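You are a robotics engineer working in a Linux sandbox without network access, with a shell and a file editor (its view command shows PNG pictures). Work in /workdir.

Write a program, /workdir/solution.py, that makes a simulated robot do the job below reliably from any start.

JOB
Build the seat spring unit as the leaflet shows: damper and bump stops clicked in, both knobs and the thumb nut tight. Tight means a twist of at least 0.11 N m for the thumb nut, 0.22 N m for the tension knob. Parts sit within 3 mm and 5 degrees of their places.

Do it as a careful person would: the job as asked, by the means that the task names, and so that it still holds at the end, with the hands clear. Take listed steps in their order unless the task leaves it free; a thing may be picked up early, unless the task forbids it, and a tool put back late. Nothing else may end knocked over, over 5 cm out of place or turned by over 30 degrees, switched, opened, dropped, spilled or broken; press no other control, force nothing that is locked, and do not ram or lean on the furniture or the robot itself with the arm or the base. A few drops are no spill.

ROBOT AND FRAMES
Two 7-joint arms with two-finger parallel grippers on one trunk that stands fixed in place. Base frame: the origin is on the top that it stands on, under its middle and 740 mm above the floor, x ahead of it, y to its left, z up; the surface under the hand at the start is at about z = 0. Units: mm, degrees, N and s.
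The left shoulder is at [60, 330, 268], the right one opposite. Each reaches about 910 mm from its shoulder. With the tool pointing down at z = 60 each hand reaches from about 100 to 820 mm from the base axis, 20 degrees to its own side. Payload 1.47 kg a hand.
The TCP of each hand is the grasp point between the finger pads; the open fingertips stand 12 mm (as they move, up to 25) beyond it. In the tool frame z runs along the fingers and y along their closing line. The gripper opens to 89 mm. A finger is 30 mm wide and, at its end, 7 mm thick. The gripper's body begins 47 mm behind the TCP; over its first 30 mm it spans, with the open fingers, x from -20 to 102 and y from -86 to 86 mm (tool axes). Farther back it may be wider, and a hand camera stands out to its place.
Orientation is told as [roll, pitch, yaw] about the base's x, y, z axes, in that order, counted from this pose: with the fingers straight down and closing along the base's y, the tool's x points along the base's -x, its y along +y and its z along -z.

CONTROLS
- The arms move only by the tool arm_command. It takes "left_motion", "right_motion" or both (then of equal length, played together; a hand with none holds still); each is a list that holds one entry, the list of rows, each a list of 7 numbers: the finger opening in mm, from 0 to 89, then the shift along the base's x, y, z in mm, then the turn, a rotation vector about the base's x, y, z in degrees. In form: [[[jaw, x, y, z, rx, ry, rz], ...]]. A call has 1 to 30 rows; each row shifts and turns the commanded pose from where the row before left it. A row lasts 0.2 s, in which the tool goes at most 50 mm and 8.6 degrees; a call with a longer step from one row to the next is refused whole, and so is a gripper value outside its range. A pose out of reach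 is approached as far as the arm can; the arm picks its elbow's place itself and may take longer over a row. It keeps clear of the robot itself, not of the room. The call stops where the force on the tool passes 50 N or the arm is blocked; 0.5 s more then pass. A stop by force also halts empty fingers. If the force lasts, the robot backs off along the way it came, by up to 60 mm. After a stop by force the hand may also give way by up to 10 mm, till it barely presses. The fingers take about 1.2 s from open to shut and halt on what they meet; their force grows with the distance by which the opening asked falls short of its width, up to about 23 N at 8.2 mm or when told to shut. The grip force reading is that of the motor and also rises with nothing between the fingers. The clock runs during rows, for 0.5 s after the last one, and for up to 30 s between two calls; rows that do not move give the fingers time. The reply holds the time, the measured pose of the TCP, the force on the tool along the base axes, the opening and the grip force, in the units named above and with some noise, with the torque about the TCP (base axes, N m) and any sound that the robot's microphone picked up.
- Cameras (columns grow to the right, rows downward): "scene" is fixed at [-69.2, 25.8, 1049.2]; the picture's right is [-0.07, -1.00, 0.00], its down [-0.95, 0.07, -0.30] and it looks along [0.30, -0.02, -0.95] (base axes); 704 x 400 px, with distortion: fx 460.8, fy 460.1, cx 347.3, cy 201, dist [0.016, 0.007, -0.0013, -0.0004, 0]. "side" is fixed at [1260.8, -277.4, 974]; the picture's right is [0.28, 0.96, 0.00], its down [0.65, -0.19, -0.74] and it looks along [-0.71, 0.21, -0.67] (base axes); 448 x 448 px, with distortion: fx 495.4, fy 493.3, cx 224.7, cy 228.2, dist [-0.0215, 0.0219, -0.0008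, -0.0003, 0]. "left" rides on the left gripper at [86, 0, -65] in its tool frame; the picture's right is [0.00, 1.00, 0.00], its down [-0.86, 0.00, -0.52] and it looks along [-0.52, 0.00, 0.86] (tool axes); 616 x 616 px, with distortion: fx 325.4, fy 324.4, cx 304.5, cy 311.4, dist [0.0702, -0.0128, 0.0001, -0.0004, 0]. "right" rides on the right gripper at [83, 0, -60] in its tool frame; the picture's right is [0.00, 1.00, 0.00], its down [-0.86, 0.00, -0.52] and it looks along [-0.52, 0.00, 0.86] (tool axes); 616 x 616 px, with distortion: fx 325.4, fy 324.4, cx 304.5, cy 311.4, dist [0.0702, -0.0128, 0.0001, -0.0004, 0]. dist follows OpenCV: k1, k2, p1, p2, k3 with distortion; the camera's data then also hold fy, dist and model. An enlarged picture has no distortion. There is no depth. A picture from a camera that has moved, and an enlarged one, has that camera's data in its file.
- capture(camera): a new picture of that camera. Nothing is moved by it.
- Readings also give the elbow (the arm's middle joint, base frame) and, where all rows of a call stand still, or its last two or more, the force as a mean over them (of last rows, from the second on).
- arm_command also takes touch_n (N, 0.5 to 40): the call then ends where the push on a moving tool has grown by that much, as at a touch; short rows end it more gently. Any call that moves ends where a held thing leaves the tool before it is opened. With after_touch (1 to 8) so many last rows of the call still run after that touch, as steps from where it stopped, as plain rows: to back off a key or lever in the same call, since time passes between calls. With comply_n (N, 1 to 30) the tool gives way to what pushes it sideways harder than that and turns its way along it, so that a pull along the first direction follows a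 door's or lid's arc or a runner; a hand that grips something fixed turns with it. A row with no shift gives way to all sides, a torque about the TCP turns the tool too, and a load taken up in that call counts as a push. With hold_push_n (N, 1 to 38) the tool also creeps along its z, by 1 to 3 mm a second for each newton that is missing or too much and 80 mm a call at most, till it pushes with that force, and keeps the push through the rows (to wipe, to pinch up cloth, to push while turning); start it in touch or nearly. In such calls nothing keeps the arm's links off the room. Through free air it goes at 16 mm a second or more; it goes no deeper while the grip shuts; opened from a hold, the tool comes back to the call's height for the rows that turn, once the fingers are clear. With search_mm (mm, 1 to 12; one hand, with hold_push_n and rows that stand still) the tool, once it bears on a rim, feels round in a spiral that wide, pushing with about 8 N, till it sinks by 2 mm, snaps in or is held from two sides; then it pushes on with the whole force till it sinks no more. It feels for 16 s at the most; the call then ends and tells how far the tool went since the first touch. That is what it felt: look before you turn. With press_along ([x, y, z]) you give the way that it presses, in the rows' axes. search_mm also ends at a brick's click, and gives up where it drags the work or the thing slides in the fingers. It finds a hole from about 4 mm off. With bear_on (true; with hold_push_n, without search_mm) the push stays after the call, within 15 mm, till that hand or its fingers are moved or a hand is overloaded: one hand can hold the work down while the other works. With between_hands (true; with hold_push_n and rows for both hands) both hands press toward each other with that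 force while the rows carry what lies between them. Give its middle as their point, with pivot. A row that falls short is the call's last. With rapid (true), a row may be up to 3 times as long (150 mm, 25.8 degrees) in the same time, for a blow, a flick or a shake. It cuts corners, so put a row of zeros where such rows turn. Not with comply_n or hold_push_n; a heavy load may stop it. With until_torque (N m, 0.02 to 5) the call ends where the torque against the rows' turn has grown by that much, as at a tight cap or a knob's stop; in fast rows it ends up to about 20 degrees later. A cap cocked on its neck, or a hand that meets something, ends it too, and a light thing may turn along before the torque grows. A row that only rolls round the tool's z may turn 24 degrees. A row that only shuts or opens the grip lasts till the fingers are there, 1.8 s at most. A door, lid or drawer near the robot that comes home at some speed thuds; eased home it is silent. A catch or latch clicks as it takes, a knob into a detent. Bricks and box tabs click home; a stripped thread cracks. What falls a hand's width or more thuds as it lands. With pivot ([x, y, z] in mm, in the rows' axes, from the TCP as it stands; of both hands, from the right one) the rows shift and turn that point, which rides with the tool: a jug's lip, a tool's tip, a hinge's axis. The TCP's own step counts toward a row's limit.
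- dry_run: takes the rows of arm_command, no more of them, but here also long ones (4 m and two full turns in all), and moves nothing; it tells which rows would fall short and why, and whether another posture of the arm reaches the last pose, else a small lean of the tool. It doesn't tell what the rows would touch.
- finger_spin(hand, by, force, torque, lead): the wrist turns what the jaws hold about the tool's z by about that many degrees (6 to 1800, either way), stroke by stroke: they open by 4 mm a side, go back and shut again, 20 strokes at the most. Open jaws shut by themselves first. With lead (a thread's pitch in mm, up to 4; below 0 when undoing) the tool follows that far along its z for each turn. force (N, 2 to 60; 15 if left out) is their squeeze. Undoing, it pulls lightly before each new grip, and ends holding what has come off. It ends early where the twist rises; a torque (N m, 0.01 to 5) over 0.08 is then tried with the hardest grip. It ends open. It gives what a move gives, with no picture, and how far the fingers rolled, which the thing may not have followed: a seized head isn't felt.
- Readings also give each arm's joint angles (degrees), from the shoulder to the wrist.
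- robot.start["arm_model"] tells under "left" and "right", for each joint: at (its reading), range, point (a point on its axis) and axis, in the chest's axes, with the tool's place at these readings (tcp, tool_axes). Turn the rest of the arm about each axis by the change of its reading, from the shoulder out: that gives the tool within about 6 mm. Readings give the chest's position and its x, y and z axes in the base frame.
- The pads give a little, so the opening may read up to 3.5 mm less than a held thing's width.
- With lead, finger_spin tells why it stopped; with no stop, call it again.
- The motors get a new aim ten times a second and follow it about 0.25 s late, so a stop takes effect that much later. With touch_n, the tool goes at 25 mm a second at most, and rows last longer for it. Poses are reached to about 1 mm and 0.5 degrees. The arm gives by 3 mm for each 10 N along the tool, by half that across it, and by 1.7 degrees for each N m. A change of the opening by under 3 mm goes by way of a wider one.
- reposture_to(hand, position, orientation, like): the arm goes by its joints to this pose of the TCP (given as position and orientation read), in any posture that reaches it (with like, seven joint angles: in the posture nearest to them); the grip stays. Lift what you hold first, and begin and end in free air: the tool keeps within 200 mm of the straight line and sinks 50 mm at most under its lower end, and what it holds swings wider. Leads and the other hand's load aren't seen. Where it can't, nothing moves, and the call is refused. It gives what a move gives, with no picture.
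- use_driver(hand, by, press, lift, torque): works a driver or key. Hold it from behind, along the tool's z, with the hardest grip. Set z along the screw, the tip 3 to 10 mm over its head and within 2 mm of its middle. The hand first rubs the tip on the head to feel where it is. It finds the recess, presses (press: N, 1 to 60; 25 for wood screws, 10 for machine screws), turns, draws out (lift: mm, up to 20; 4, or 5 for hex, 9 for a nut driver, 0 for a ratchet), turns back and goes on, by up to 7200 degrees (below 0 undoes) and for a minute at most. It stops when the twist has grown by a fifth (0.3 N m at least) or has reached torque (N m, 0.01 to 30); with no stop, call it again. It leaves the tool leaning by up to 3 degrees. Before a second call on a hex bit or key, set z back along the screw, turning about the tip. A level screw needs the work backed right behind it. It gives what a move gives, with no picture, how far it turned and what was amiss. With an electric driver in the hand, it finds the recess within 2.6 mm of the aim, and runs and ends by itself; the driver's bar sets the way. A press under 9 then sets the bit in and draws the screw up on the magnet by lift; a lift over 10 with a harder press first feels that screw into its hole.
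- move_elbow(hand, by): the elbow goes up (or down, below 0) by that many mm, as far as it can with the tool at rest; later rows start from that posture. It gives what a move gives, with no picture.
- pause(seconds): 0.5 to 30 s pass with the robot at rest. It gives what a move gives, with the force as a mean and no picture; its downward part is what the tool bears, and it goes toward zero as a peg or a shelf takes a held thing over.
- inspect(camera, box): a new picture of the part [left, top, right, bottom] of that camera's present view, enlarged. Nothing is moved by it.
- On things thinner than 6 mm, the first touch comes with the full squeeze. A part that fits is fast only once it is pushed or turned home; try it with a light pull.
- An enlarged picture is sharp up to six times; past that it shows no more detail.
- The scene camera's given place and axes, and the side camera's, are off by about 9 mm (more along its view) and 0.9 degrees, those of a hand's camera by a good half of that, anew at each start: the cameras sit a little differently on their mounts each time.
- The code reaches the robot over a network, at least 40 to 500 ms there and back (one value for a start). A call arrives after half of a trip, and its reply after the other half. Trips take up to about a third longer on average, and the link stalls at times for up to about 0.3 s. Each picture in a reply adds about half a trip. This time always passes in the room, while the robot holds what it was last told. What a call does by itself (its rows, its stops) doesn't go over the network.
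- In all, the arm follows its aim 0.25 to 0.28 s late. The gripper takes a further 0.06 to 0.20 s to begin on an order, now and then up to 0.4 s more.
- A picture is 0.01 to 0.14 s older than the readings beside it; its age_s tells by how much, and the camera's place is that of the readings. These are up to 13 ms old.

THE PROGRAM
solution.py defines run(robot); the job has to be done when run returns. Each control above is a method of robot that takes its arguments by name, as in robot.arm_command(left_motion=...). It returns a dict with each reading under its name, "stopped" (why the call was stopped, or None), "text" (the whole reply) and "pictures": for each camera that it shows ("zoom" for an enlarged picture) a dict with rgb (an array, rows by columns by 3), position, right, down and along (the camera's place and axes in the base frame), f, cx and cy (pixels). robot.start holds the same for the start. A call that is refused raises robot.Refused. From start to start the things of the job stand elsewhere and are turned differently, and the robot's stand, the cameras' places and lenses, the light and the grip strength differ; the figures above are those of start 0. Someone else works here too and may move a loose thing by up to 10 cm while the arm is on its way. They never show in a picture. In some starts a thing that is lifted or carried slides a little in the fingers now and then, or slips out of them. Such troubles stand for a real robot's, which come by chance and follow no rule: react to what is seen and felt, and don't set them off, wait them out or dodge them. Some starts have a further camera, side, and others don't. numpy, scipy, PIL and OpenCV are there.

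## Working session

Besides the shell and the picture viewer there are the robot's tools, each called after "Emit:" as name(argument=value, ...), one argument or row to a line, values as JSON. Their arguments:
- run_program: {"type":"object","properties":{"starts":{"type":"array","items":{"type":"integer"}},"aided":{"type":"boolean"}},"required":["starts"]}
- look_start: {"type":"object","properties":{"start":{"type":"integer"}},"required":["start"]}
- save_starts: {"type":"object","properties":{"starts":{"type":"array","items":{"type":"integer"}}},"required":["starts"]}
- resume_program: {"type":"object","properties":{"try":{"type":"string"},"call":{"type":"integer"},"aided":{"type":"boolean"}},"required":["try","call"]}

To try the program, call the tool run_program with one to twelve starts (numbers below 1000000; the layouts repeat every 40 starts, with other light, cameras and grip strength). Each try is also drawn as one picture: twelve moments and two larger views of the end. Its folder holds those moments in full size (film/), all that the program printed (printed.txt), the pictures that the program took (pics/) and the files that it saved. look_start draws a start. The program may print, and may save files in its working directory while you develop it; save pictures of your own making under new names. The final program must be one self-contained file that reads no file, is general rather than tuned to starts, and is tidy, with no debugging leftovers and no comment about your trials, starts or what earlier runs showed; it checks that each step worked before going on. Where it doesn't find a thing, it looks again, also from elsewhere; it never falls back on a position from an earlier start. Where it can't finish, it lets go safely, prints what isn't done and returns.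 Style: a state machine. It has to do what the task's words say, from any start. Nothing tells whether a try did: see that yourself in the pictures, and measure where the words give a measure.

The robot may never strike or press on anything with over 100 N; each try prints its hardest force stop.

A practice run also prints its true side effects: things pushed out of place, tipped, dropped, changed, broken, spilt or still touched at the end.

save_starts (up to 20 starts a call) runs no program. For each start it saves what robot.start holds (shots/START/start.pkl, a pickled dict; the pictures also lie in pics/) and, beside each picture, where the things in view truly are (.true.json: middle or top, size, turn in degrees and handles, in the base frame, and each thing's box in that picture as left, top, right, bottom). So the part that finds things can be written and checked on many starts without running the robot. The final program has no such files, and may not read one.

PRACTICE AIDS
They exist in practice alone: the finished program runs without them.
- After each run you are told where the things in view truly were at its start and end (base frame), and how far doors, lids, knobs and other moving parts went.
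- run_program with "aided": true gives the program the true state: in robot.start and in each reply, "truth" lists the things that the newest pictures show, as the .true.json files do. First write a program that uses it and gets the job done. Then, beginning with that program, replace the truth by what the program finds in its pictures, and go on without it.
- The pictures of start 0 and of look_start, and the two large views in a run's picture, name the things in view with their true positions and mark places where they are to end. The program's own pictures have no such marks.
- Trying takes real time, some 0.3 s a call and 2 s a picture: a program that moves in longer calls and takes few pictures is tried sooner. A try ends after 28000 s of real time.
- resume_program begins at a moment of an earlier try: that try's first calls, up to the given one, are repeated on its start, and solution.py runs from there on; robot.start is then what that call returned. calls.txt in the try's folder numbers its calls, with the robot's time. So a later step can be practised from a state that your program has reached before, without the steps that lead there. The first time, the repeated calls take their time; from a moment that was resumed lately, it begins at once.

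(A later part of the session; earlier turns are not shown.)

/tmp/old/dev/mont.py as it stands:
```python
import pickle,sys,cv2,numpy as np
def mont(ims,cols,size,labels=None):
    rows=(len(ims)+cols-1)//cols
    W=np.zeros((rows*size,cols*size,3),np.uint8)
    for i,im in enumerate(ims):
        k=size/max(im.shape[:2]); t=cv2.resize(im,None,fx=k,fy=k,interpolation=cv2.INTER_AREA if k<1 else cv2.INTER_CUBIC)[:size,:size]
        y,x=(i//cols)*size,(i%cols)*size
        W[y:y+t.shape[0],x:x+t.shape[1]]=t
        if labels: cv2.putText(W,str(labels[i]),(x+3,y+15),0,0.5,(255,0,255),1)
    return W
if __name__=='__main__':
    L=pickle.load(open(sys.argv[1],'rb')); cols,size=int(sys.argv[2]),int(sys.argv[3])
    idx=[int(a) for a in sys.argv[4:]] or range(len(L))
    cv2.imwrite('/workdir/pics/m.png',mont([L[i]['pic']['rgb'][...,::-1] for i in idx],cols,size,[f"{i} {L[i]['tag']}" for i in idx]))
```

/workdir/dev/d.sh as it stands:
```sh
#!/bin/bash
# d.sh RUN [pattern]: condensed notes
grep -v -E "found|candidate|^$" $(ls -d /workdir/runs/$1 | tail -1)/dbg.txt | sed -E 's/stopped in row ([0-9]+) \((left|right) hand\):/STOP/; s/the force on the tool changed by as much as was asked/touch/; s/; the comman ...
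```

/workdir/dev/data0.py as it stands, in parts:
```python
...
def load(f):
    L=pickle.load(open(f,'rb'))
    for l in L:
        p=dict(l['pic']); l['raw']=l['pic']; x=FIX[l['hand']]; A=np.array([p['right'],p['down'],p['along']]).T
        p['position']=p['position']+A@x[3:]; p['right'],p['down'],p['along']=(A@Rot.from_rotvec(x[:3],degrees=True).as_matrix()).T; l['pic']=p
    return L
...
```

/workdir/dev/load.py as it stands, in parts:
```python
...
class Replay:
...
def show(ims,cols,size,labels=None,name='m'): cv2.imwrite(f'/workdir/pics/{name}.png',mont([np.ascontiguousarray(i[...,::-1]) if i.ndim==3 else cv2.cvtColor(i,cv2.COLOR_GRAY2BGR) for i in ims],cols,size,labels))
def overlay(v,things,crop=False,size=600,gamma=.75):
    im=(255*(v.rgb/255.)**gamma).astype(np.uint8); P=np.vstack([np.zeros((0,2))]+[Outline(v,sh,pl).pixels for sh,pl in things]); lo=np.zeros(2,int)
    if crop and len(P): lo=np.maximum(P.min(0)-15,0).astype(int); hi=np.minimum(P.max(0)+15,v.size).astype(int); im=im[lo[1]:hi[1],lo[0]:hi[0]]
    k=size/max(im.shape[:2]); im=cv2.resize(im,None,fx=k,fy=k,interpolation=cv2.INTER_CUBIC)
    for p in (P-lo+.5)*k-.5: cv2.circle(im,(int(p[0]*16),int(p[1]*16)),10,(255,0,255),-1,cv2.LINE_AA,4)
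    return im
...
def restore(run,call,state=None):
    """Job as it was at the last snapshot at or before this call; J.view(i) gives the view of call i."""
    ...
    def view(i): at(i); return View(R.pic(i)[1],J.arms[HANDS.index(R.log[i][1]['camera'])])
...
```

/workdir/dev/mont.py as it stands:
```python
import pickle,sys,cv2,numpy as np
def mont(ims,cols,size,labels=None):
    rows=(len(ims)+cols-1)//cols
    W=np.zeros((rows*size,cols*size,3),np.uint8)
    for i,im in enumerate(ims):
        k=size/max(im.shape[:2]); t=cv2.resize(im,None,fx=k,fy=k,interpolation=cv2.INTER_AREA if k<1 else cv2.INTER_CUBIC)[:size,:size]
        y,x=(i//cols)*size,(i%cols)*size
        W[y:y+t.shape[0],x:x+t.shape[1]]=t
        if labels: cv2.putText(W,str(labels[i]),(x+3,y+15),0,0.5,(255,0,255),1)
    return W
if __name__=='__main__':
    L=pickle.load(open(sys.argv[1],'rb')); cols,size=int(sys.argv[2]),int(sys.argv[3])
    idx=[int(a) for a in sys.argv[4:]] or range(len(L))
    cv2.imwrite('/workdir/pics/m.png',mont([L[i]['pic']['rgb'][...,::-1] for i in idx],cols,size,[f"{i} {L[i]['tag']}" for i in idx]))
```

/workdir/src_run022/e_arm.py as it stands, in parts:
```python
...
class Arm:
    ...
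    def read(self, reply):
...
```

```bash
cd /workdir && cat src/e_arm.py
```

```text
# ---------------------------------------------------------------- the arms

WIDE = 89


def finger_tip(width):
    """How far the fingertips stand beyond the TCP at this opening."""
    return np.sqrt(55 ** 2 - (width / 2 - 9.5) ** 2) - 30


def finger_spheres(width):
    """Spheres (x, y, z, radius) that fill the fingers, in the tool's frame."""
    tip, half = finger_tip(width), width / 2
    one = [(x, half + 3.5, tip - back, 3.5) for x in (-12, -6, 0, 6, 12) for back in (3.5, 8.5)]
    one += [(x, half + 7, tip - back, 7) for x in (-9, 0, 9) for back in (17, 26, 35)]
    return np.r_[one, np.multiply(one, [1, -1, 1, 1])]


def hand_spheres(width):
    """Spheres that fill the hand behind the fingers."""
    knuckle = [np.interp(width, (0, 45, WIDE), column) for column in ((53, 73, 88), (-38, -51, -70))]
    link = np.linspace((width / 2 + 11, finger_tip(width) - 44), np.subtract(knuckle, (12, 0)), 3)
    link = np.r_[link, np.linspace(link[-1], (40, -100), 3)[1:]]
    spheres = [(x, side * y, z, 12) for x in (-6, 6) for side in (-1, 1) for y, z in link]
    spheres += [(0, y, -57, 10) for y in (-28, -14, 0, 14, 28)]
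    spheres += [(x, y, -52, 6) for x in (-16, 16) for y in range(-32, 33, 8)]
    spheres += [(19, y, -76, 12) for y in (-10, 10)]
    spheres += [(0, y, z, r) for y in (-24, 0, 24) for z, r in ((-80, 26), (-110, 31), (-140, 36))]
    spheres += [(0, 0, -175, 44), (-44, 0, -95, 19), (-44, 0, -112, 19)]
    return np.array(spheres)


def placed(poses, spheres):
    """The centres of the spheres for each of the poses."""
    return spheres[:, :3] @ poses[:, :3, :3].transpose(0, 2, 1) + poses[:, None, :3, 3]


class Chain:
    """The kinematics of one arm, worked out for many postures at once; joint angles are in radians."""

    def __init__(self, model, chest, side):
        self.side, self.rest, self.limits = side, np.radians(model["at"]), np.radians(model["range"])
        self.points, self.axes = apply(chest, model["point"]), unit(np.array(model["axis"])) @ chest[:3, :3].T
        self.tool = chest @ frame(model["tcp"], model["tool_axes"])
        self.shoulder, self.crosses = self.points[1], np.cross(np.eye(3), self.axes[:, None])

    def forward(self, joints):
        """The tool's poses, and a point and the axis of each joint."""
        frames, points, axes = np.tile(np.eye(4), (len(joints), 1, 1)), [], []
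        angles = (joints - self.rest).T[..., None, None]
        for point, axis, cross, angle in zip(self.points, self.axes, self.crosses, angles):
            points.append(frames[:, :3, :3] @ point + frames[:, :3, 3])
            axes.append(frames[:, :3, :3] @ axis)
            frames[:, :3, :3] = frames[:, :3, :3] @ (
                np.eye(3) + np.sin(angle) * cross + (1 - np.cos(angle)) * (cross @ cross))
            frames[:, :3, 3] = points[-1] - frames[:, :3, :3] @ point
        return frames @ self.tool, np.stack(points, 1), np.stack(axes, 1)

    def tool_at(self, posture):
        return self.forward(posture[None])[0][0]

    def solve(self, poses, seed=None):
        """Postures with the elbow up for the tool poses, and whether each is reached with room to spare."""
        if seed is None:
            out = poses[:, :3, 3] - 200 * poses[:, :3, 2] - self.shoulder
            azimuth = np.arctan2(out[:, 1], out[:, 0])
            yaw = np.arctan2(-poses[:, 1, 0] - poses[:, 0, 1], poses[:, 1, 1] - poses[:, 0, 0])
            seed = np.tile(np.radians([0, 0, 0, 110, 0, 70, 0.0]), (len(poses), 1))
            seed[:, 0] = -self.side * azimuth
            seed[:, 6] = wrap(self.side * (yaw - azimuth) - np.pi, 2 * np.pi)
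        joints = np.array(np.broadcast_to(seed, (len(poses), 7)))
        miss, busy = np.zeros(len(poses)), np.arange(len(poses))
        for _ in range(25):
            tools, points, axes = self.forward(joints[busy])
            turn = Rotation.from_matrix(poses[busy, :3, :3] @ tools[:, :3, :3].transpose(0, 2, 1)).as_rotvec()
            error = np.c_[(poses[busy, :3, 3] - tools[:, :3, 3]) / 300, turn, -0.03 * joints[busy, 2]]
            slopes = np.concatenate([np.cross(axes, tools[:, None, :3, 3] - points) / 300, axes,
                                     np.zeros((len(busy), 7, 1)) + 0.03 * np.eye(7)[:, 2:3]], 2)
            step = np.linalg.solve(slopes @ slopes.transpose(0, 2, 1) + 2e-4 * np.eye(7), slopes @ error[..., None])
            size = abs(step).max(1)
            joints[busy] = np.clip(joints[busy] + step[..., 0] * np.minimum(1, 0.4 / (size + 1e-9)), *self.limits.T)
            miss[busy] = 300 * np.linalg.norm(error[:, :6], axis=1)
            busy = busy[size[:, 0] > 1e-3]
            if not len(busy):
                break
        return joints, (miss < 1) & (self.spare(joints) > 8) & (self.stretch(joints) < 647.5)

    def spare(self, joints):
        """How many degrees the nearest joint is from the end of its range; those of the elbow count double."""
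        left = np.minimum(joints - self.limits[:, 0], self.limits[:, 1] - joints)
        return np.degrees(left * [1, 1, 1, 2, 1, 1, 1]).min(1)

    def stretch(self, joints):
        """The distance of the wrist from the shoulder."""
        return np.linalg.norm(self.forward(joints)[1][:, 5] - self.shoulder, axis=1)

    def spheres(self, joints):
        """The centres and radii of spheres that fill the arm from the elbow to the hand."""
        tools, points, axes = self.forward(joints)
        elbow, wrist, flange = points[:, 3], points[:, 5], tools[:, :3, 3] - 225 * tools[:, :3, 2]
        forearm = [elbow + share * (wrist - elbow) for share in (0, 0.25, 0.5, 0.75, 1)]
        out, back, aside = self.side * axes[:, 3:6].transpose(1, 0, 2)
        bends = [elbow + 85 * out, wrist + 265 * back + 85 * out, wrist + 85 * back + 55 * aside, wrist + 68 * aside]
        return np.stack([*forearm, flange, *bends], 1), np.array([75, 70, 62, 62, 66, 52, 52, 52, 40, 40.0])


class Arm:
    """One arm with its hand and camera. It moves clear of the things that it is told of."""

    def __init__(self, robot, name, things):
        start = robot.start
        chest = frame(start["chest position"], start["chest axes"])
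        self.robot, self.name, self.things, self.side = robot, name, things, 1 if name == "left" else -1
        self.chain = Chain(start["arm_model"][name], chest, self.side)
        self.column = Thing("arm's foot", COLUMN, pose(self.chain.shoulder * [1, 1, 0]))
        things.append(self.column)
        self.other, self.load, self.hold, self.jaw, self.clicked = None, None, None, WIDE, False
        self.read(start)
        picture = start["pictures"][name]
        camera = frame(picture["position"], [picture[axis] for axis in ("right", "down", "along")])
        self.aim, self.mount, self.white = self.pose, inverse(self.pose) @ camera, np.ones(3)
        self.parked, self.keep_out, self.barred, self.poor_holds = False, self.outline(), [], []
        self.ground = None  # the outline of the part of the table on which the things stood at first

    def read(self, reply):
        roll, pitch, yaw = reply[f"{self.name}_orientation"]
        self.pose = tool_pose(reply[f"{self.name}_position"], yaw, pitch, roll)
        self.joints = np.radians(reply[f"{self.name}_joint angles"])
        self.width, self.text, self.stopped = reply[f"{self.name}_width"], reply["text"], reply["stopped"]
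        heard = str(reply.get("heard"))
        self.clicked = (self.clicked or "snap" in heard) and "pop" not in heard
        if self.load:
            self.load.pose = self.pose @ self.hold

    def call(self, control, **arguments):
        try:
            self.read(getattr(self.robot, control)(**arguments))
        except self.robot.Refused as refusal:
            raise Declined(f"{control} was refused: {refusal}") from refusal
        if self.load and (self.width < 8 or "left the tool" in str(self.stopped)):
            self.load = None
            raise Slipped("the part slipped out of the fingers")

    # Moving

    def rows(self, goal, step=40, turn=7):
        """Rows that take the aim straight to the goal."""
        shift, rotation = goal[:3, 3] - self.aim[:3, 3], turn_between(self.aim, goal)
        count = int(np.ceil(max(np.linalg.norm(shift) / step, np.linalg.norm(rotation) / turn, 1e-6)))
        return [[float(self.jaw), *(shift / count).tolist(), *(rotation / count).tolist()]] * count

    def still(self, count):
        return [[float(self.jaw)] + [0.0] * 6] * count

    def play(self, rows, **options):
        """Plays the rows; tells whether they all ran."""
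        for first in range(0, len(rows), 30):
            self.call("arm_command", **{f"{self.name}_motion": [rows[first:first + 30]]}, **options)
            if self.stopped:
                break
        return not self.stopped

    def glide(self, goal, step=40, **options):
        """Goes straight to the goal; tells whether it got there without a stop."""
        arrived = self.play(self.rows(goal, step) + self.still(1), **options)
        near = np.linalg.norm(goal[:3, 3] - self.pose[:3, 3]) < 4
        if arrived and not near and "out of reach" in self.text:
            self.barred.append(self.joints)
            arrived = False
        self.aim = goal if arrived and near else self.pose
        return arrived

    def settle(self, axes=(1, 1, 0)):
        """Makes up for what the tool, or its load, is off its aim; the arm takes its aims in whole millimetres."""
        point = self.hold[:3, 3] if self.load else np.zeros(3)
        for _ in range(2):
            miss = np.clip(apply(self.aim, point) - apply(self.pose, point), -6, 6) * axes
            if abs(miss).max() > 0.7:
                self.play([[float(self.jaw), *np.round(miss).tolist(), 0.0, 0.0, 0.0]] + self.still(2))

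    def lift(self, by, step=40, **options):
        """Goes straight up, or down; tells whether it got there without a stop."""
        return self.glide(shifted(self.aim, (self.pose[2, 3] + by - self.aim[2, 3]) * Z), step, **options)

    def feels_hold(self):
        """Whether the load stays where it is against a light pull."""
        self.lift(0)
        return not self.lift(4, 1, touch_n=4)

    def grip(self, jaw):
        if jaw != self.jaw:
            self.jaw = jaw
            self.play(self.still(2))

    def hand(self, jaw):
        """Spheres that fill the whole hand with its camera, with a margin behind the fingers."""
        camera = apply(self.mount, -13 * Z)
        stalk = np.c_[np.linspace(camera, (36, 0, -128), 4), (23, 14, 14, 14)]
        return np.r_[finger_spheres(jaw), np.r_[hand_spheres(jaw), stalk] + (0, 0, 0, 2)]

    def lowest(self, tools, jaw):
        """The height of the hand's lowest point for each of the tool poses."""
        hand = self.hand(jaw)
        return (placed(tools, hand)[..., 2] - hand[:, 3]).min(1)

    def room(self, joints, jaw, things=None, limit=30):
        """For each posture, how far the arm and the hand keep from the things and from the other arm."""
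        things = [thing for thing in (self.things if things is None else things) if thing is not self.load]
        tools, hand = self.chain.forward(joints)[0], self.hand(jaw)
        centres, (links, girths) = placed(tools, hand), self.chain.spheres(joints)
        gap = np.minimum(clearance(things, centres, hand[:, 3], limit),
                         clearance([thing for thing in things if thing is not self.column], links, girths, limit))
        gap = np.minimum(gap, (links[..., 2] - girths).min(1))
        gap = np.minimum(gap, (flat_distance(links, POLE.middle) - girths).min(1) - 68)
        for arm in (self, self.other):
            gap = np.minimum(gap, (flat_distance(centres, arm.chain.shoulder) - hand[:, 3]).min(1) - 78)
        centres, radii = np.concatenate([centres, links], 1), np.r_[hand[:, 3], girths]
        for centre, radius in zip(*self.other.keep_out):
            gap = np.minimum(gap, (np.linalg.norm(centres - centre, axis=2) - radii).min(1) - radius)
        return gap

    def outline(self):
        """A few spheres round this arm as it stands, with the margin that the robot keeps from itself."""
        centres, radii = self.chain.spheres(self.joints[None])
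        more = [(centres[0, 0] + self.chain.shoulder) / 2, *apply(self.pose, [(0, 0, -30), (25, 0, -110)])]
        foot = self.chain.shoulder - np.outer((0, 60, 120), Z)
        return np.r_[centres[0], more, foot], np.r_[radii, 80, 70, 95, 100, 100, 100] + 25

    def raised(self, joints, height):
        """A posture near the given one with the TCP at least this high, or None."""
        tool = self.chain.tool_at(joints)
        if tool[2, 3] >= height:
            return joints
        out = (tool[:3, 3] - self.chain.shoulder) * [1, 1, 0]
        pulls = (0, -60, -120, -180) if np.linalg.norm(out) > 260 else (120, 180, 60, 0)
        tries = np.array([shifted(tool, pull * unit(out) + (height - tool[2, 3]) * Z) for pull in pulls])
        postures, fine = self.chain.solve(tries, joints)
        return postures[fine.argmax()] if fine.any() else None

    def margins(self, joints):
        """For each posture, how far the arm and its load keep from everything, and how high they are."""
        gap, tools = self.room(joints, self.jaw), self.chain.forward(joints)[0]
        low = self.lowest(tools, self.jaw)
        if self.load:
            points = placed(tools @ self.hold, self.load.shape.spheres)
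            gap = np.minimum(gap, clearance([t for t in self.things if t is not self.load], points, np.ones(1)))
            low = np.minimum(low, points[..., 2].min(1))
        return gap, low

    def passable(self, path, margin):
        """Whether the postures keep so far from everything, and high, but for the two ends."""
        steps = np.linalg.norm(np.diff(placed(self.chain.forward(path)[0], 80 * np.eye(3)), axis=0), axis=2).max(1)
        gone = np.r_[0, np.cumsum(steps)]

        def enough(values, slope, plenty):
            ramp = np.minimum(values[0] + slope * gone, values[-1] + slope * (gone[-1] - gone))
            return (values >= np.minimum(ramp - 10 * slope - 1, plenty)).all()

        gap, low = self.margins(path)
        return enough(gap, 0.15, margin) and enough(low, 0.3, 90)

    def sidesteps(self, joints):
        """Postures near the given one that have the most room round them."""
        steps = [(*aside, up) for far in (50, 120) for aside in circle(far, count=8) for up in (0, 50, 130)]
        tool = self.chain.tool_at(joints)
        postures, fine = self.chain.solve(np.array([shifted(tool, step) for step in steps]), joints)
        room = np.min([self.margins(joints + share * (postures - joints))[0] for share in (0.2, 0.4, 0.7, 1)], 0)
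        return postures[fine][np.argsort(-room[fine])[:8]]

    def ways(self, goal):
        """Gives lists of postures by which the arm might get to the goal posture, the lowest and plainest first."""
        lifted = [[self.raised(end, height) for end in (self.joints, goal)] for height in (0, 170, 230, 300, 370, 430)]
        lifted = [pair for pair in lifted if pair[0] is not None and pair[1] is not None]
        yield from lifted
        detours, fine = self.chain.solve(np.array([self.around(azimuth, reach, 400) for azimuth in (0, -30, 35)
                                                   for reach in (420, 300)]))
        for detour, (first, last) in itertools.product(detours[fine], lifted):
            yield first, np.r_[detour[:6], (first[6] + last[6]) / 2], last
        for detour in detours[fine][:4:2]:
            for first in self.sidesteps(self.joints):
                yield first, np.r_[detour[:6], first[6]], lifted[-1][1]
            for last in self.sidesteps(goal):
                yield lifted[-1][0], np.r_[detour[:6], last[6]], last

    def route(self, goal, margin=22):
        """Postures that lead to the goal posture and keep so far from everything, or None."""
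        for way in self.ways(goal):
            hops, path = [], []
            for a, b in itertools.pairwise([self.joints, *way, goal]):
                sweep = np.degrees(abs(b - a) * [1, 1, 1, 1, 0.6, 0.6, 0.4]).max()
                hops += list(np.linspace(a, b, int(np.ceil(sweep / 70)) + 1)[1:])
                path += list(np.linspace(a, b, int(sweep / 1.5) + 2))
            if self.passable(np.array(path), margin):
                return hops
        return None

    def swing(self, goal, joints=None):
        """Goes to the goal through free air, once the other arm is out of the way."""
        self.other.park()
        self.travel(goal, joints)

    def travel(self, goal, joints=None):
        if joints is None:
            (joints,), (fine,) = self.chain.solve(goal[None])
            if not fine:
                raise Declined(f"out of the {self.name} arm's reach")
        hops = self.route(joints)
        hops = self.route(joints, 8) if hops is None else hops
        if hops is None:
            self.barred.append(joints)
            raise Declined(f"no free way for the {self.name} arm")
        self.parked = False
        for k, hop in enumerate(hops):
            self.hop(goal if k == len(hops) - 1 else self.chain.tool_at(hop), hop)

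    def hop(self, tool, joints):
        """Goes to the posture by the joints; where the robot declines that, in a straight line if that is free."""
        try:
            self.call("reposture_to", hand=self.name, position=tool[:3, 3].tolist(), orientation=orientation(tool),
                      like=np.degrees(joints).tolist())
            self.aim = self.pose if self.stopped else tool
        except Declined:
            note("declined", tool[:3, 3], np.degrees(joints))
            self.barred.append(joints)
            shares = np.linspace(0, 1, 40)
            line = np.array([blend(self.pose, tool, share) for share in shares])
            postures, fine = self.chain.solve(line, self.joints + shares[:, None] * (joints - self.joints))
            if not (fine[1:].all() and self.passable(postures, 10) and self.glide(tool) and self.aim is tool):
                raise
        if self.stopped:
            raise Trouble(f"the {self.name} arm was stopped: {self.stopped}")

    def around(self, azimuth, reach, height, pitch=0.0):
        """A tool pose told from the shoulder, with the azimuth counted toward the arm's own side."""
        place = self.chain.shoulder * [1, 1, 0] + apply(pose(turn=self.side * azimuth * Z), [reach, 0, height])
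        return tool_pose(place, self.side * (azimuth + 90), pitch)

    def park(self):
        """Takes the arm out of the other one's way."""
        if not self.parked:
            self.travel(self.around(75, 420, 520))
            self.parked, self.keep_out = True, self.outline()

    def strain(self, joints):
        """A cost for postures near the end of a joint's range or of the arm's reach, or near the robot's own body."""
        cost = np.maximum(40 - self.chain.spare(joints), 0) / 20 + np.maximum(self.chain.stretch(joints) - 615, 0) / 15
        links, girths = self.chain.spheres(joints)
        hand = self.hand(0)[-16:]
        centres = np.concatenate([links, placed(self.chain.forward(joints)[0], hand)], 1)
        for axis, least in ((self.other.chain.shoulder, 160), (POLE.middle, 85)):
            gaps = flat_distance(centres, axis) - np.r_[girths, hand[:, 3]]
            cost += np.maximum(least - gaps.min(1), 0) / 5
        for barred in self.barred:
            cost += np.maximum(12 - np.degrees(abs(joints - barred)[:, :4]).max(1), 0)
        return cost

    def distrust(self, hold):
        """A cost for holds like those with which this arm has just had trouble."""
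        changes = [abs(hold - poor) for poor in self.poor_holds]
        return sum(2 * (change[:3, :3].max() < 0.2) + (change.max() < 2) for change in changes)

    def ease(self, tools):
        """The least strain with which the arm gets to one of the tool poses."""
        joints, fine = self.chain.solve(tools)
        return self.strain(joints)[fine].min(initial=np.inf)

    # Looking

    def viewpoint(self, point, distance, screens, yaw=None):
        """A free pose that sees the point past the screens, with its posture and its cost; or None."""
        tries = np.array(list(itertools.product(range(0, 360, 20), (-30, -15, 0, 15, 30, 45), (1, 1.3, 1.7))))
        tools = np.array([tool_pose((0, 0, 0), turn, lean) for turn, lean, _ in tries])
        cameras = tools @ self.mount
        eyes = point - cameras[:, :3, 2] * distance * tries[:, 2:]
        tools[:, :3, 3] = eyes - cameras[:, :3, 3]
        joints, fine = self.chain.solve(tools)
        cost = self.strain(joints) + abs(tries[:, 1]) / 20 + 3 * (tries[:, 2] - 1)
        cost += abs(joints - self.joints).sum(1) / 4 if yaw is None else abs(wrap(tries[:, 0] - yaw)) / 25
        fine &= (self.room(joints, self.jaw) > 25) & (self.lowest(tools, self.jaw) > 125) & (tools[:, 0, 3] > 60)
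        queue = sorted((cost[k], k, False) for k in np.flatnonzero(fine))
        ring = point + np.c_[circle(12, count=6), np.zeros(6)]
        while queue:
            total, k, weighed = heapq.heappop(queue)
            if not weighed:
                hidden = np.any([thing.hides(ring, eyes[k]) for thing in screens], 0).mean()
                heapq.heappush(queue, (total + 12 * hidden, k, True))
            elif self.route(joints[k]) is not None:
                return tools[k], joints[k], total
        return None

    def look(self, point=None, size=None):
        """A picture from the hand's camera; with a point, an enlarged one of so many mm round it."""
        if point is None:
            picture = self.robot.capture(camera=self.name)["pictures"][self.name]
        else:
            whole = self.robot.start["pictures"][self.name]
            local = apply(inverse(self.pose @ self.mount), point)
            middle = local[:2] / local[2] * whole["f"] + [whole["cx"], whole["cy"]]
            width = len(whole["rgb"])
            half = np.clip(size / 2 / local[2] * whole["f"], width / 12, width / 2)
            middle = np.clip(middle, half, width - half)
            box = np.round(np.r_[middle - half, middle + half]).astype(int).tolist()
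            picture = self.robot.inspect(camera=self.name, box=box)["pictures"]["zoom"]
        return View(picture, self)
```

```bash
cd /workdir && cat src/d_view.py; cat dev/dbg.py dev/load.py dev/ed.py; cat /tmp/t.py
```

```text
# ---------------------------------------------------------------- pictures

HUES = dict(red=(-12, 12, 0.4), orange=(14, 31, 0.5), wood=(30, 41, 0.3), yellow=(36, 66, 0.5), green=(110, 160, 0.25),
            blue=(200, 240, 0.3))


class View:
    """A picture from an arm's camera, with the tool's pose at that moment."""

    def __init__(self, picture, arm):
        self.rgb, self.arm, self.tool = np.ascontiguousarray(picture["rgb"]), arm, arm.pose
        self.hand = np.r_[finger_spheres(arm.width), hand_spheres(arm.width)]
        self.focal = np.array([picture["f"], picture.get("fy", picture["f"])])
        self.centre = np.array([picture["cx"], picture["cy"]]) - 0.5
        self.dist = np.array(picture.get("dist", np.zeros(5)), float)
        self.size = np.array(self.rgb.shape[1::-1])

    @property
    def pose(self):
        return self.tool @ self.arm.mount

    @property
    def eye(self):
        return self.pose[:3, 3]

    def behind_hand(self, points):
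        """Which of the points the hand hides."""
        eye = self.arm.mount[:3, 3]
        sight, centres = apply(inverse(self.tool), points) - eye, self.hand[:, :3] - eye
        far = np.linalg.norm(sight, axis=1)[:, None]
        along = np.clip(sight @ centres.T / far, 0, far)
        squares = (centres ** 2).sum(1) - 2 * along * (sight @ centres.T) / far + along ** 2
        return (squares < self.hand[:, 3] ** 2).any(1)

    def pixels(self, local):
        """Where points, given in the camera's frame, lie in the picture."""
        x, y = np.moveaxis(np.clip(local[..., :2] / np.maximum(local[..., 2:], 1e-3), -1.6, 1.6), -1, 0)
        k1, k2, p1, p2, k3 = self.dist
        r = x * x + y * y
        gain = 1 + r * (k1 + r * (k2 + r * k3))
        bent = [x * gain + 2 * p1 * x * y + p2 * (r + 2 * x * x), y * gain + p1 * (r + 2 * y * y) + 2 * p2 * x * y]
        return np.stack(bent, -1) * self.focal + self.centre

    def project(self, points):
        return self.pixels(apply(inverse(self.pose), points))

    def shows(self, pixels, margin=1):
        return ((pixels >= margin) & (pixels <= self.size - 1 - margin)).all(-1)

    def rays(self, pixels):
        matrix = np.array([[self.focal[0], 0, self.centre[0]], [0, self.focal[1], self.centre[1]], [0, 0, 1]])
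        flat = cv2.undistortPoints(np.array(pixels, float).reshape(-1, 1, 2), matrix, self.dist)[:, 0]
        return unit(np.c_[flat, np.ones(len(flat))] @ self.pose[:3, :3].T)

    def on_level(self, pixels, height):
        """The points at this height that the pixels show."""
        rays = self.rays(pixels)
        return self.eye + rays * ((height - self.eye[2]) / np.minimum(rays[:, 2:], -0.05))

    def scale(self, point):
        """Pixels per mm at this point."""
        return self.focal[0] / max(apply(inverse(self.pose), point)[2], 20)

    def worth(self, points):
        """Pixels per mm of the table at these points, in the way in which it is foreshortened."""
        sight = self.eye - points
        return self.focal[0] * sight[..., 2] / (sight ** 2).sum(-1)

    def sees(self, points, things):
        """Which of the points lie in the picture and are hidden neither by the hand nor by one of the things."""
        seen = self.shows(self.project(points), 12) & ~self.behind_hand(points)
        for thing in things:
            seen[seen] = ~thing.hides(points[seen], self.eye)
        return seen

    def silhouette(self, shape, place, mask=None):
        """Marks the pixels that the shape covers."""
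        mask = np.zeros(self.rgb.shape[:2], np.uint8) if mask is None else mask
        for hull in shape.hulls:
            local = apply(inverse(self.pose) @ place, hull)
            if (local[:, 2] > 10).sum() > 2:
                corners = cv2.convexHull(np.round(8 * self.pixels(local[local[:, 2] > 10])).astype(np.int32))
                cv2.fillConvexPoly(mask, corners, 1, shift=3)
        return mask

    def free(self, things=()):
        """Marks the pixels that neither the hand nor one of the things covers."""
        mask = np.zeros(self.rgb.shape[:2], np.uint8)
        for thing in things:
            self.silhouette(thing.shape, thing.pose, mask)
        return (cv2.dilate(mask, np.ones((5, 5))) == 0) & self.past_hand

    def covered(self, shape):
        """Marks the pixels that the known things of this shape cover."""
        return ~self.free([thing for thing in self.arm.things if thing.shape is shape]) & self.past_hand

    def past_hand(self):
        coarse = np.stack(np.meshgrid(*(np.arange(3.5, size, 8) for size in self.size)), -1)
        hidden = self.behind_hand(self.eye + 300 * self.rays(coarse)).reshape(coarse.shape[:2]).astype(np.uint8)
        return cv2.resize(cv2.dilate(hidden, np.ones((3, 3))), tuple(self.size), interpolation=cv2.INTER_NEAREST) == 0

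    def hsv(self):
        """Hue, saturation and brightness, with the table's colour as grey of brightness 1."""
        smooth = cv2.GaussianBlur(self.rgb.astype(np.float32), (0, 0), max(0.6, self.focal[0] / 1000))
        hue, saturation, value = cv2.split(cv2.cvtColor(smooth / np.float32(self.arm.white), cv2.COLOR_RGB2HSV))
        table = value[(saturation < 0.05) & (value > 90) & (value < 225) & self.free(self.arm.things)]
        return np.float16([wrap(hue - 150) + 150, saturation, value / (np.median(table) if len(table) > 3000 else 145)])

    @functools.lru_cache(24)
    def coloured(self, colour):
        """Marks the pixels that have this colour."""
        hue, saturation, value = np.float32(self.hsv)
        if colour == "white":  # in the hand's shadow it is grey, which stands out only against the green bracket
            return (saturation < 0.25) & (value > np.where(self.covered(BRACKET.shape), 0.5, 1.2))
        if colour == "black":
            brighter = [thing for thing in self.arm.things if thing.kind and thing.kind.colour != "black"]
            plate_shows = self.covered(BASE) & self.free(brighter)
            plate_value = np.median(value[plate_shows]) if plate_shows.any() else 0
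            return (saturation < 0.25) & (value < np.where(plate_shows, 0.7 * plate_value, 0.62))
        low, high, least = HUES[colour]
        glare = (colour == "yellow") & (self.rgb[..., :2].min(2) > 235) & (saturation > 0.14) & (hue > low) & (hue < 80)
        return glare | (hue > low) & (hue < high) & (saturation > least - 0.2 * (value > 1.45)) & (value > 0.15)

    @functools.lru_cache(8)
    def blurred(self, blur):
        return np.log(cv2.GaussianBlur(self.rgb.astype(np.float32), (0, 0), blur) + 40)

    def sample(self, pixels, blur):
        """The picture's colours at these pixels, on a scale that makes dark and bright edges alike."""
        picture = self.blurred(2 ** (round(2 * np.log2(max(blur, 0.7))) / 2))
        grid = np.asarray(pixels, np.float32).reshape(len(pixels), -1, 2)
        colours = cv2.remap(picture, grid, None, cv2.INTER_LINEAR, borderMode=cv2.BORDER_REPLICATE)
        return colours.reshape(*pixels.shape[:-1], 3)


class Outline:
    """The edges that a shape shows in one view, and the picture's edges that answer to them."""

    def __init__(self, view, shape, place, screens=(), step=None):
        self.view = view
        self.scale = view.scale(apply(place, shape.middle))
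        edges = shape.edges(apply(inverse(place), view.eye), step or max(shape.radius / 45, 1.5 / self.scale))
        points = apply(place, edges[:, :3])
        pixels = view.project(points)
        along = view.project(points + 0.2 * edges[:, 3:] @ place[:3, :3].T) - pixels
        keep = view.shows(pixels, 3) & ~view.behind_hand(points)
        for screen in screens:
            keep[keep] = ~screen.hides(points[keep], view.eye)
        self.share_seen = keep.mean() if len(keep) else 0.0
        self.points, self.pixels, self.normals = edges[keep, :3], pixels[keep], unit(along[keep, ::-1] * [1, -1])

    def contrast(self, pixels, blur):
        """How strongly the colour changes across the model's edges, if they lay at these pixels (0 to 1)."""
        across = self.normals[:, None] * max(blur, 0.8)
        change = self.view.sample(pixels + across, blur) - self.view.sample(pixels - across, blur)
        change = np.linalg.norm(change, axis=-1)
        return change / (change + 0.2)

    def best_shift(self, reach):
        """The shift in the picture, of up to so many mm, that lays the outline on the most edges."""
        shift, span = np.zeros(2), reach * self.scale
        while True:
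            pitch = max(span / 10, 0.5)
            steps = np.arange(-span, span + 1e-6, pitch)
            tries = shift + np.stack(np.meshgrid(steps, steps), -1).reshape(-1, 2)
            shift = tries[self.contrast(self.pixels[:, None] + tries, 0.6 * pitch).mean(0).argmax()]
            span = 2 * pitch
            if pitch < max(0.3 * self.scale, 0.6):
                return shift

    def match(self, reach):
        """Finds for each point the likeliest edge within so many mm; gives its offset and its strength."""
        span = max(reach * self.scale, 2.5)
        steps = np.linspace(-span, span, 25)
        blur = max(span / 10, 0.1 * self.scale)
        strength = self.contrast(self.pixels[:, None] + steps[:, None] * self.normals[:, None], blur)
        before, here, after = strength[:, :-2], strength[:, 1:-1], strength[:, 2:]
        worth = here * (here >= before) * (here > after) * np.exp(-1.5 * (steps[1:-1] / span) ** 2)
        best = np.arange(len(worth)), worth.argmax(1)
        bend = np.minimum(before[best] - 2 * here[best] + after[best], -1e-6)
        nudge = np.clip(0.5 * (before[best] - after[best]) / bend, -0.5, 0.5)
        return steps[1:-1][best[1]] + nudge * (steps[1] - steps[0]), here[best] * (worth[best] > 0)


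def align(views, shape, model, spread, reaches, screens=(), start=0.0):
    """Fits parameters so that the shape's edges lie on those in the views.

    model(x, view) gives the shape's pose. `spread` tells how far each parameter may be from its start. Gives the
    parameters and how well the edges are borne out, from 0 to 1.
    """
    spread = np.array(spread, float)
    start = start + 0 * spread
    x, support = start.copy(), 0.0
    for reach in reaches:
        found = []
        for view in views:
            outline = Outline(view, shape, model(x, view), screens)
            if len(outline.points) >= 8:
                found.append((outline, *outline.match(reach)))
        if not found:
            return x, 0.0

        def misses(x):
            parts = []
            for outline, offset, _ in found:
                pixels = outline.view.project(apply(model(x, outline.view), outline.points))
                parts.append((((pixels - outline.pixels) * outline.normals).sum(1) - offset) / outline.scale)
            return np.concatenate(parts)

        strength = np.concatenate([s for _, _, s in found])
        grain = np.concatenate([np.full(len(s), 0.08 + 0.3 / o.scale) for o, _, s in found])
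        miss = misses(x)
        slopes = np.stack([(misses(x + 1e-3 * d) - miss) / 1e-3 for d in np.diag(spread)], 1)
        change = np.zeros(len(x))
        for width in np.geomspace(1, 0.25, 6) * reach:
            left = miss + slopes @ change
            weight = strength ** 2 / (1 + (left / np.maximum(width, grain)) ** 2) ** 2 / grain ** 2
            change = -np.linalg.solve((slopes.T * weight) @ slopes + np.eye(len(x)),
                                      (slopes.T * weight) @ miss + (x - start) / spread)
        x = x + change * spread
        support = float(np.mean((abs(miss + slopes @ change) < 2.5 * grain) * np.minimum(strength / 0.25, 1)))
    return x, support


def note(*a):
    clock = next((r['clock'] for _, _, r in REC.log[::-1] if 'clock' in r), 0)
    with open('dbg.txt', 'a') as f:
        print(f"[{len(REC.log)-1} {clock:.0f}s]", *[round(float(x), 2) if isinstance(x, (float, np.floating)) else x for x in a], file=f)


SNAPS = []
def _snap(job, name):
    SNAPS.append(dict(call=len(REC.log) - 1, state=name, part=job.things.index(job.part) if job.part in job.things else None,
        things=[(t.name, t.pose.copy(), t.seat, t.home, t.sure, t.fast) for t in job.things], goal=job.goal, views=[v.call for v in job.views],
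        arms=[(a.mount.copy(), np.array(a.white), a.hold, a.jaw, a.parked, a.load is not None) for a in job.arms]))
    if len(SNAPS) % 5 == 0 or name in ('finish', 'recover'): _pk.dump(SNAPS, open('snap.pkl', 'wb'))
def _wrap(name):
    f = getattr(Job, name)
    def g(self):
        _snap(self, name); return f(self)
    g.__name__ = name; setattr(Job, name, g)
for _n in 'take_stock look_over search choose approach pick carry adapt set_down line_up insert click release check tighten nudge recover finish'.split(): _wrap(_n)
_vi = View.__init__
def _view_init(self, *a):
    _vi(self, *a); self.call = len(REC.log) - 1
View.__init__ = _view_init


def _capped(name):
    f = getattr(Job, name)
    def g(self):
        if _tm.process_time() > CPU_CAP or REC.log[-1][2].get('clock', 0) > CLOCK_CAP:
            note('DEV CAP'); return self.finish
        return f(self)
    g.__name__ = name; setattr(Job, name, g)
CPU_CAP, CLOCK_CAP = 900, 2600
for _n in ('take_stock', 'choose'): _capped(_n)
_read = Arm.read
def _read_force(self, reply):
    _read(self, reply); self.force = np.array(reply[f"{self.name}_ft_force"])
Arm.read = _read_force
import pickle,sys,time,glob,os
for f in sorted(glob.glob('/workdir/src/*.py')): exec(compile(open(f).read(),f,'exec'))
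np.set_printoptions(precision=1,suppress=True,linewidth=200)
sys.path.insert(0,'/workdir/dev')
from mont import mont
TRUTH=pickle.load(open('/workdir/truth_all.pkl','rb'))
class Replay:
    class Refused(Exception): pass
    def __init__(s,d):
        if not os.path.isdir(d): d=sorted(glob.glob(f'/workdir/runs/{d}'))[-1]
        s.d=d; s.log=pickle.load(open(d+'/log.pkl','rb')); s.i=0; s.layout=int(d.split('start')[-1].split('_')[0])%40
        files=sorted(glob.glob(d+'/pics/*.png'),key=lambda f:int(os.path.basename(f).split('_')[0])); s.files={}
        later=[f for f in files if not os.path.basename(f).startswith('000')]
        for i,(n,k,r) in enumerate(s.log):
            if i and 'pictures' in r and r['pictures']: s.files[i]=later.pop(0) if later else None
        s.start=s.log[0][2]
        for c,p in s.start['pictures'].items(): p['rgb']=np.zeros((616,616,3),np.uint8)
    def pic(s,i):
        (c,p),=s.log[i][2]['pictures'].items(); p=dict(p); p['rgb']=cv2.imread(s.files[i])[...,::-1]; return c,p
    def __getattr__(s,name):
        def f(**k):
            s.i+=1; n,kk,r=s.log[s.i]
            assert n==name,(s.i,n,name)
            if 'refused' in r: raise s.Refused(r['refused'])
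            if s.i in s.files: c,p=s.pic(s.i); r=dict(r,pictures={c:p})
            return r
        return f
    def views(s,only=None):
        s.arms={h:Arm(s,h,[]) for h in HANDS}; V=[]
        for i,(n,k,r) in enumerate(s.log):
            if 'left_position' in r:
                for a in s.arms.values(): a.read(r)
            if i in s.files and (only is None or i in only): v=View(s.pic(i)[1],s.arms[k['camera']]); v.i=i; V.append(v)
        return V
    def truth(s):
        T={}
        for n,k,r in s.log:
            for t in r.get('truth',[]): T[(t['name'],tuple(t['centre']))]=t
        return list(T.values())
def show(ims,cols,size,labels=None,name='m'): cv2.imwrite(f'/workdir/pics/{name}.png',mont([np.ascontiguousarray(i[...,::-1]) if i.ndim==3 else cv2.cvtColor(i,cv2.COLOR_GRAY2BGR) for i in ims],cols,size,labels))
def overlay(v,things,crop=False,size=600,gamma=.75):
    im=(255*(v.rgb/255.)**gamma).astype(np.uint8); P=np.vstack([np.zeros((0,2))]+[Outline(v,sh,pl).pixels for sh,pl in things]); lo=np.zeros(2,int)
    if crop and len(P): lo=np.maximum(P.min(0)-15,0).astype(int); hi=np.minimum(P.max(0)+15,v.size).astype(int); im=im[lo[1]:hi[1],lo[0]:hi[0]]
    k=size/max(im.shape[:2]); im=cv2.resize(im,None,fx=k,fy=k,interpolation=cv2.INTER_CUBIC)
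    for p in (P-lo+.5)*k-.5: cv2.circle(im,(int(p[0]*16),int(p[1]*16)),10,(255,0,255),-1,cv2.LINE_AA,4)
    return im
def note(*a): pass
def restore(run,call,state=None):
    """Job as it was at the last snapshot at or before this call; J.view(i) gives the view of call i."""
    R=Replay(run); S=[s for s in pickle.load(open(R.d+'/snap.pkl','rb')) if s['call']<=call and state in(None,s['state'])][-1]; J=Job(R)
    K={k.name:k for k in LEAFLET_ORDER}; SH=dict(base=BASE,leaflet=LEAFLET,rack=RACK,rest=REST); del J.things[4:]
    for n,p,seat,home,sure,fast in S['things'][4:]: J.things.append(Thing(n,K[n].shape if n in K else SH[n],p,K.get(n),seat,fast,home,sure))
    J.base=[t for t in J.things if t.name=='base'][0]; J.part=None if S['part'] is None else J.things[S['part']]; J.goal=S['goal']; J.R=R; J.S=S
    def at(i):
        r=[r for _,_,r in R.log[:i+1] if 'left_position' in r][-1]
        for a in J.arms: a.read(r); a.aim=a.pose; a.keep_out=a.outline()
    def view(i): at(i); return View(R.pic(i)[1],J.arms[HANDS.index(R.log[i][1]['camera'])])
    for a,(m,w,h,j,p,l) in zip(J.arms,S['arms']): a.mount,a.white,a.hold,a.jaw,a.parked=m,w,h,j,p
    S0=[s for s in pickle.load(open(R.d+'/snap.pkl','rb')) if s['state']=='choose'][:1]
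    for a in J.arms*len(S0): a.ground=cv2.convexHull(np.float32([t[1][:2,3] for t in S0[0]['things'][4:] if t[0]!='leaflet']))[:,0].astype(float)
    J.view=view; J.views=[view(i) for i in S['views'] if R.files.get(i)]; at(S['call']); return J
def sub(p,a,b):
    p='/workdir/src/'+p+'.py'; s=open(p).read(); assert s.count(a)==1,(p,s.count(a),a); open(p,'w').write(s.replace(a,b))
def cut(p,a,b,new):
    p='/workdir/src/'+p+'.py'; s=open(p).read(); i=s.index(a); j=s.index(b,i) if b else len(s); open(p,'w').write(s[:i]+new+s[j:])
exec(open('dev/load.py').read())
J=restore('022_start127',344,'nudge'); part=J.part; print(part.middle,[(t.name,t.middle) for t in J.things if flat_distance(t.middle,part.middle)<320])
print([t for t in TRUTH[7] if t['name']=='leaflet'], [a.parked for a in J.arms])
arm=J.arms[1]; L=[t for t in J.things if t.name=='leaflet'][0]
res=[]
for g in families(SPRING):
    for pinch in g[:1]+g[3:4]:
        places=spins(SPRING,part.pose,False)@inverse(pinch.before)@pinch.hold
        tools=upright_tools(places,pinch)
        if not len(tools): continue
        for a in J.arms:
            q,fine=a.chain.solve(tools)
            if not fine.any(): continue
            q2,f2=a.chain.solve(pose(35*Z)@tools[fine],q[fine])
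            room=a.room(q[fine],56,J.others(part))
            k=np.argmax(np.where(f2,room,-99))
            c,gi=a.chain.spheres(q[fine][k:k+1]); hand=a.hand(56); T=tools[fine][k]
            res.append((round(room[k],1),bool(f2[k]),a.name,round(angle_between(pinch.hold[:3,2],-Z)),pinch.roll,np.round(orientation(T)),T[:3,3].round(),[round(float(clearance([L],c[:,j:j+1],gi[j:j+1],99)[0])) for j in range(10)],round(clearance([L],placed(T[None],hand),hand[:,3],99)[0]),np.degrees(q[fine][k]).round()))
for r in sorted(res,key=lambda r:-r[0])[:8]: print(*r)
```

```bash
cd /workdir && export OMP_NUM_THREADS=1 && bash dev/d.sh 022_start131 200 | head -70
```

```text
[15 24s] calibrated left 1 0.52 [453.4 -195.4 0.] 132.15
[15 24s] calibrated right 2 0.87 [446.9 -192. 0.] 134.78
[15 24s] leaflet (array([686.1, -78. , 0.]), 46.203516335864705)
[24 45s] calibrated right 6 0.9 [445.5 -190.7 0.] 134.98
[37 70s] calibrated left 5 0.88 [445.6 -190.7 0.] 135.02
[37 70s] leaflet (array([683.9, -74.2, 0.]), 46.223919018947164)
[55 103s] missing [] 18
[55 103s] plan damper right 0 2.1 lean 0 drop 0
[58 135s] seen [740.1 -357. -0.] [-0.4 0.3 -0.] 0 0.79
[62 142s] gripped 24.8 [0.2 -0.8 0.1]
[65 148s] TROUBLE carry the part slipped out of the fingers
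[69 152s] check [0.7 -0.2 -2.6] 0.0
[74 159s] check again [-0.2 0.9 0.] 0.0
[83 170s] again [('damper', array([587.9, -154.2, 13.]), 90)]
[83 170s] missing [] 4
[88 194s] look_over damper [592.7 -153.4 13.] 90 40 0.61
[88 194s] nudge damper [592.7 -153.4 13.] None
[90 212s] again [('damper', array([556.3, -188.7, 55.]), 0)]
[90 212s] missing [] 1
[94 218s] look_over damper [546.5 -192.8 13.] 90 -134 0.63
[94 218s] nudge damper [546.5 -192.8 13.] ('right', np.float64(10.6), array([-0.4, 34. , 0.]))
[106 252s] again [('damper', array([597.5, -121.2, 17.3]), 94)]
[106 252s] missing [] 2
[112 269s] look_over damper [567.1 -149.3 13.] 90 -141 0.56
[112 269s] nudge damper [567.1 -149.3 13.] None
[114 291s] missing ['damper'] 1
[124 304s] again [('damper', array([575.4, -140.9, 55.]), 0)]
[124 304s] missing [] 5
[129 324s] look_over damper [588.2 -140.1 13.] 90 37 0.53
[129 324s] nudge damper [588.2 -140.1 13.] None
[131 344s] missing ['damper'] 1
[145 372s] again [('damper', array([568.8, -132.5, 55.]), 0)]
[145 372s] missing [] 5
[150 387s] look_over damper [582.7 -127.7 16.2] 92 63 0.55
[150 387s] nudge damper [582.7 -127.7 16.2] None
[154 406s] missing ['damper'] 2
[167 437s] again [('damper', array([577.5, -142.9, 55.]), 0)]
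[167 437s] missing [] 6
[172 453s] look_over failed 0.49
[172 453s] nudge damper [583.1 -125.1 13.] None
[174 466s] missing ['damper'] 1
[188 494s] again [('damper', array([567. , -131.2, 55.]), 0)]
[188 494s] missing [] 5
[195 513s] look_over failed 0.5
[195 513s] nudge damper [592.8 -104.1 13.] ('right', np.float64(15.9), array([-24., 24., 0.]))
[208 544s] missing ['damper'] 1
[221 569s] missing ['damper'] 5
[239 606s] missing ['damper'] 10
[282 677s] again [('damper', array([553.1, -208.9, 13.]), 90)]
[282 677s] missing [] 24
[286 689s] look_over failed 0.47
[286 689s] nudge damper [528.4 -172.8 55.] None
```

```bash
cd /workdir && export OMP_NUM_THREADS=1 && cat > /tmp/t1.py <<'E'
exec(open('dev/load.py').read())
J=restore('022_start131',88,'nudge'); part=J.part
V=[J.view(i) for i in (85,88,92,94)]
ims=[overlay(v,[(part.shape,part.pose)]+[(t.shape,t.pose) for t in J.things if t.name=='leaflet'],False,500) for v in V]
show(ims,2,500,['85','88','92','94'])
E
python /tmp/t1.py
```

```text
(no output)
```

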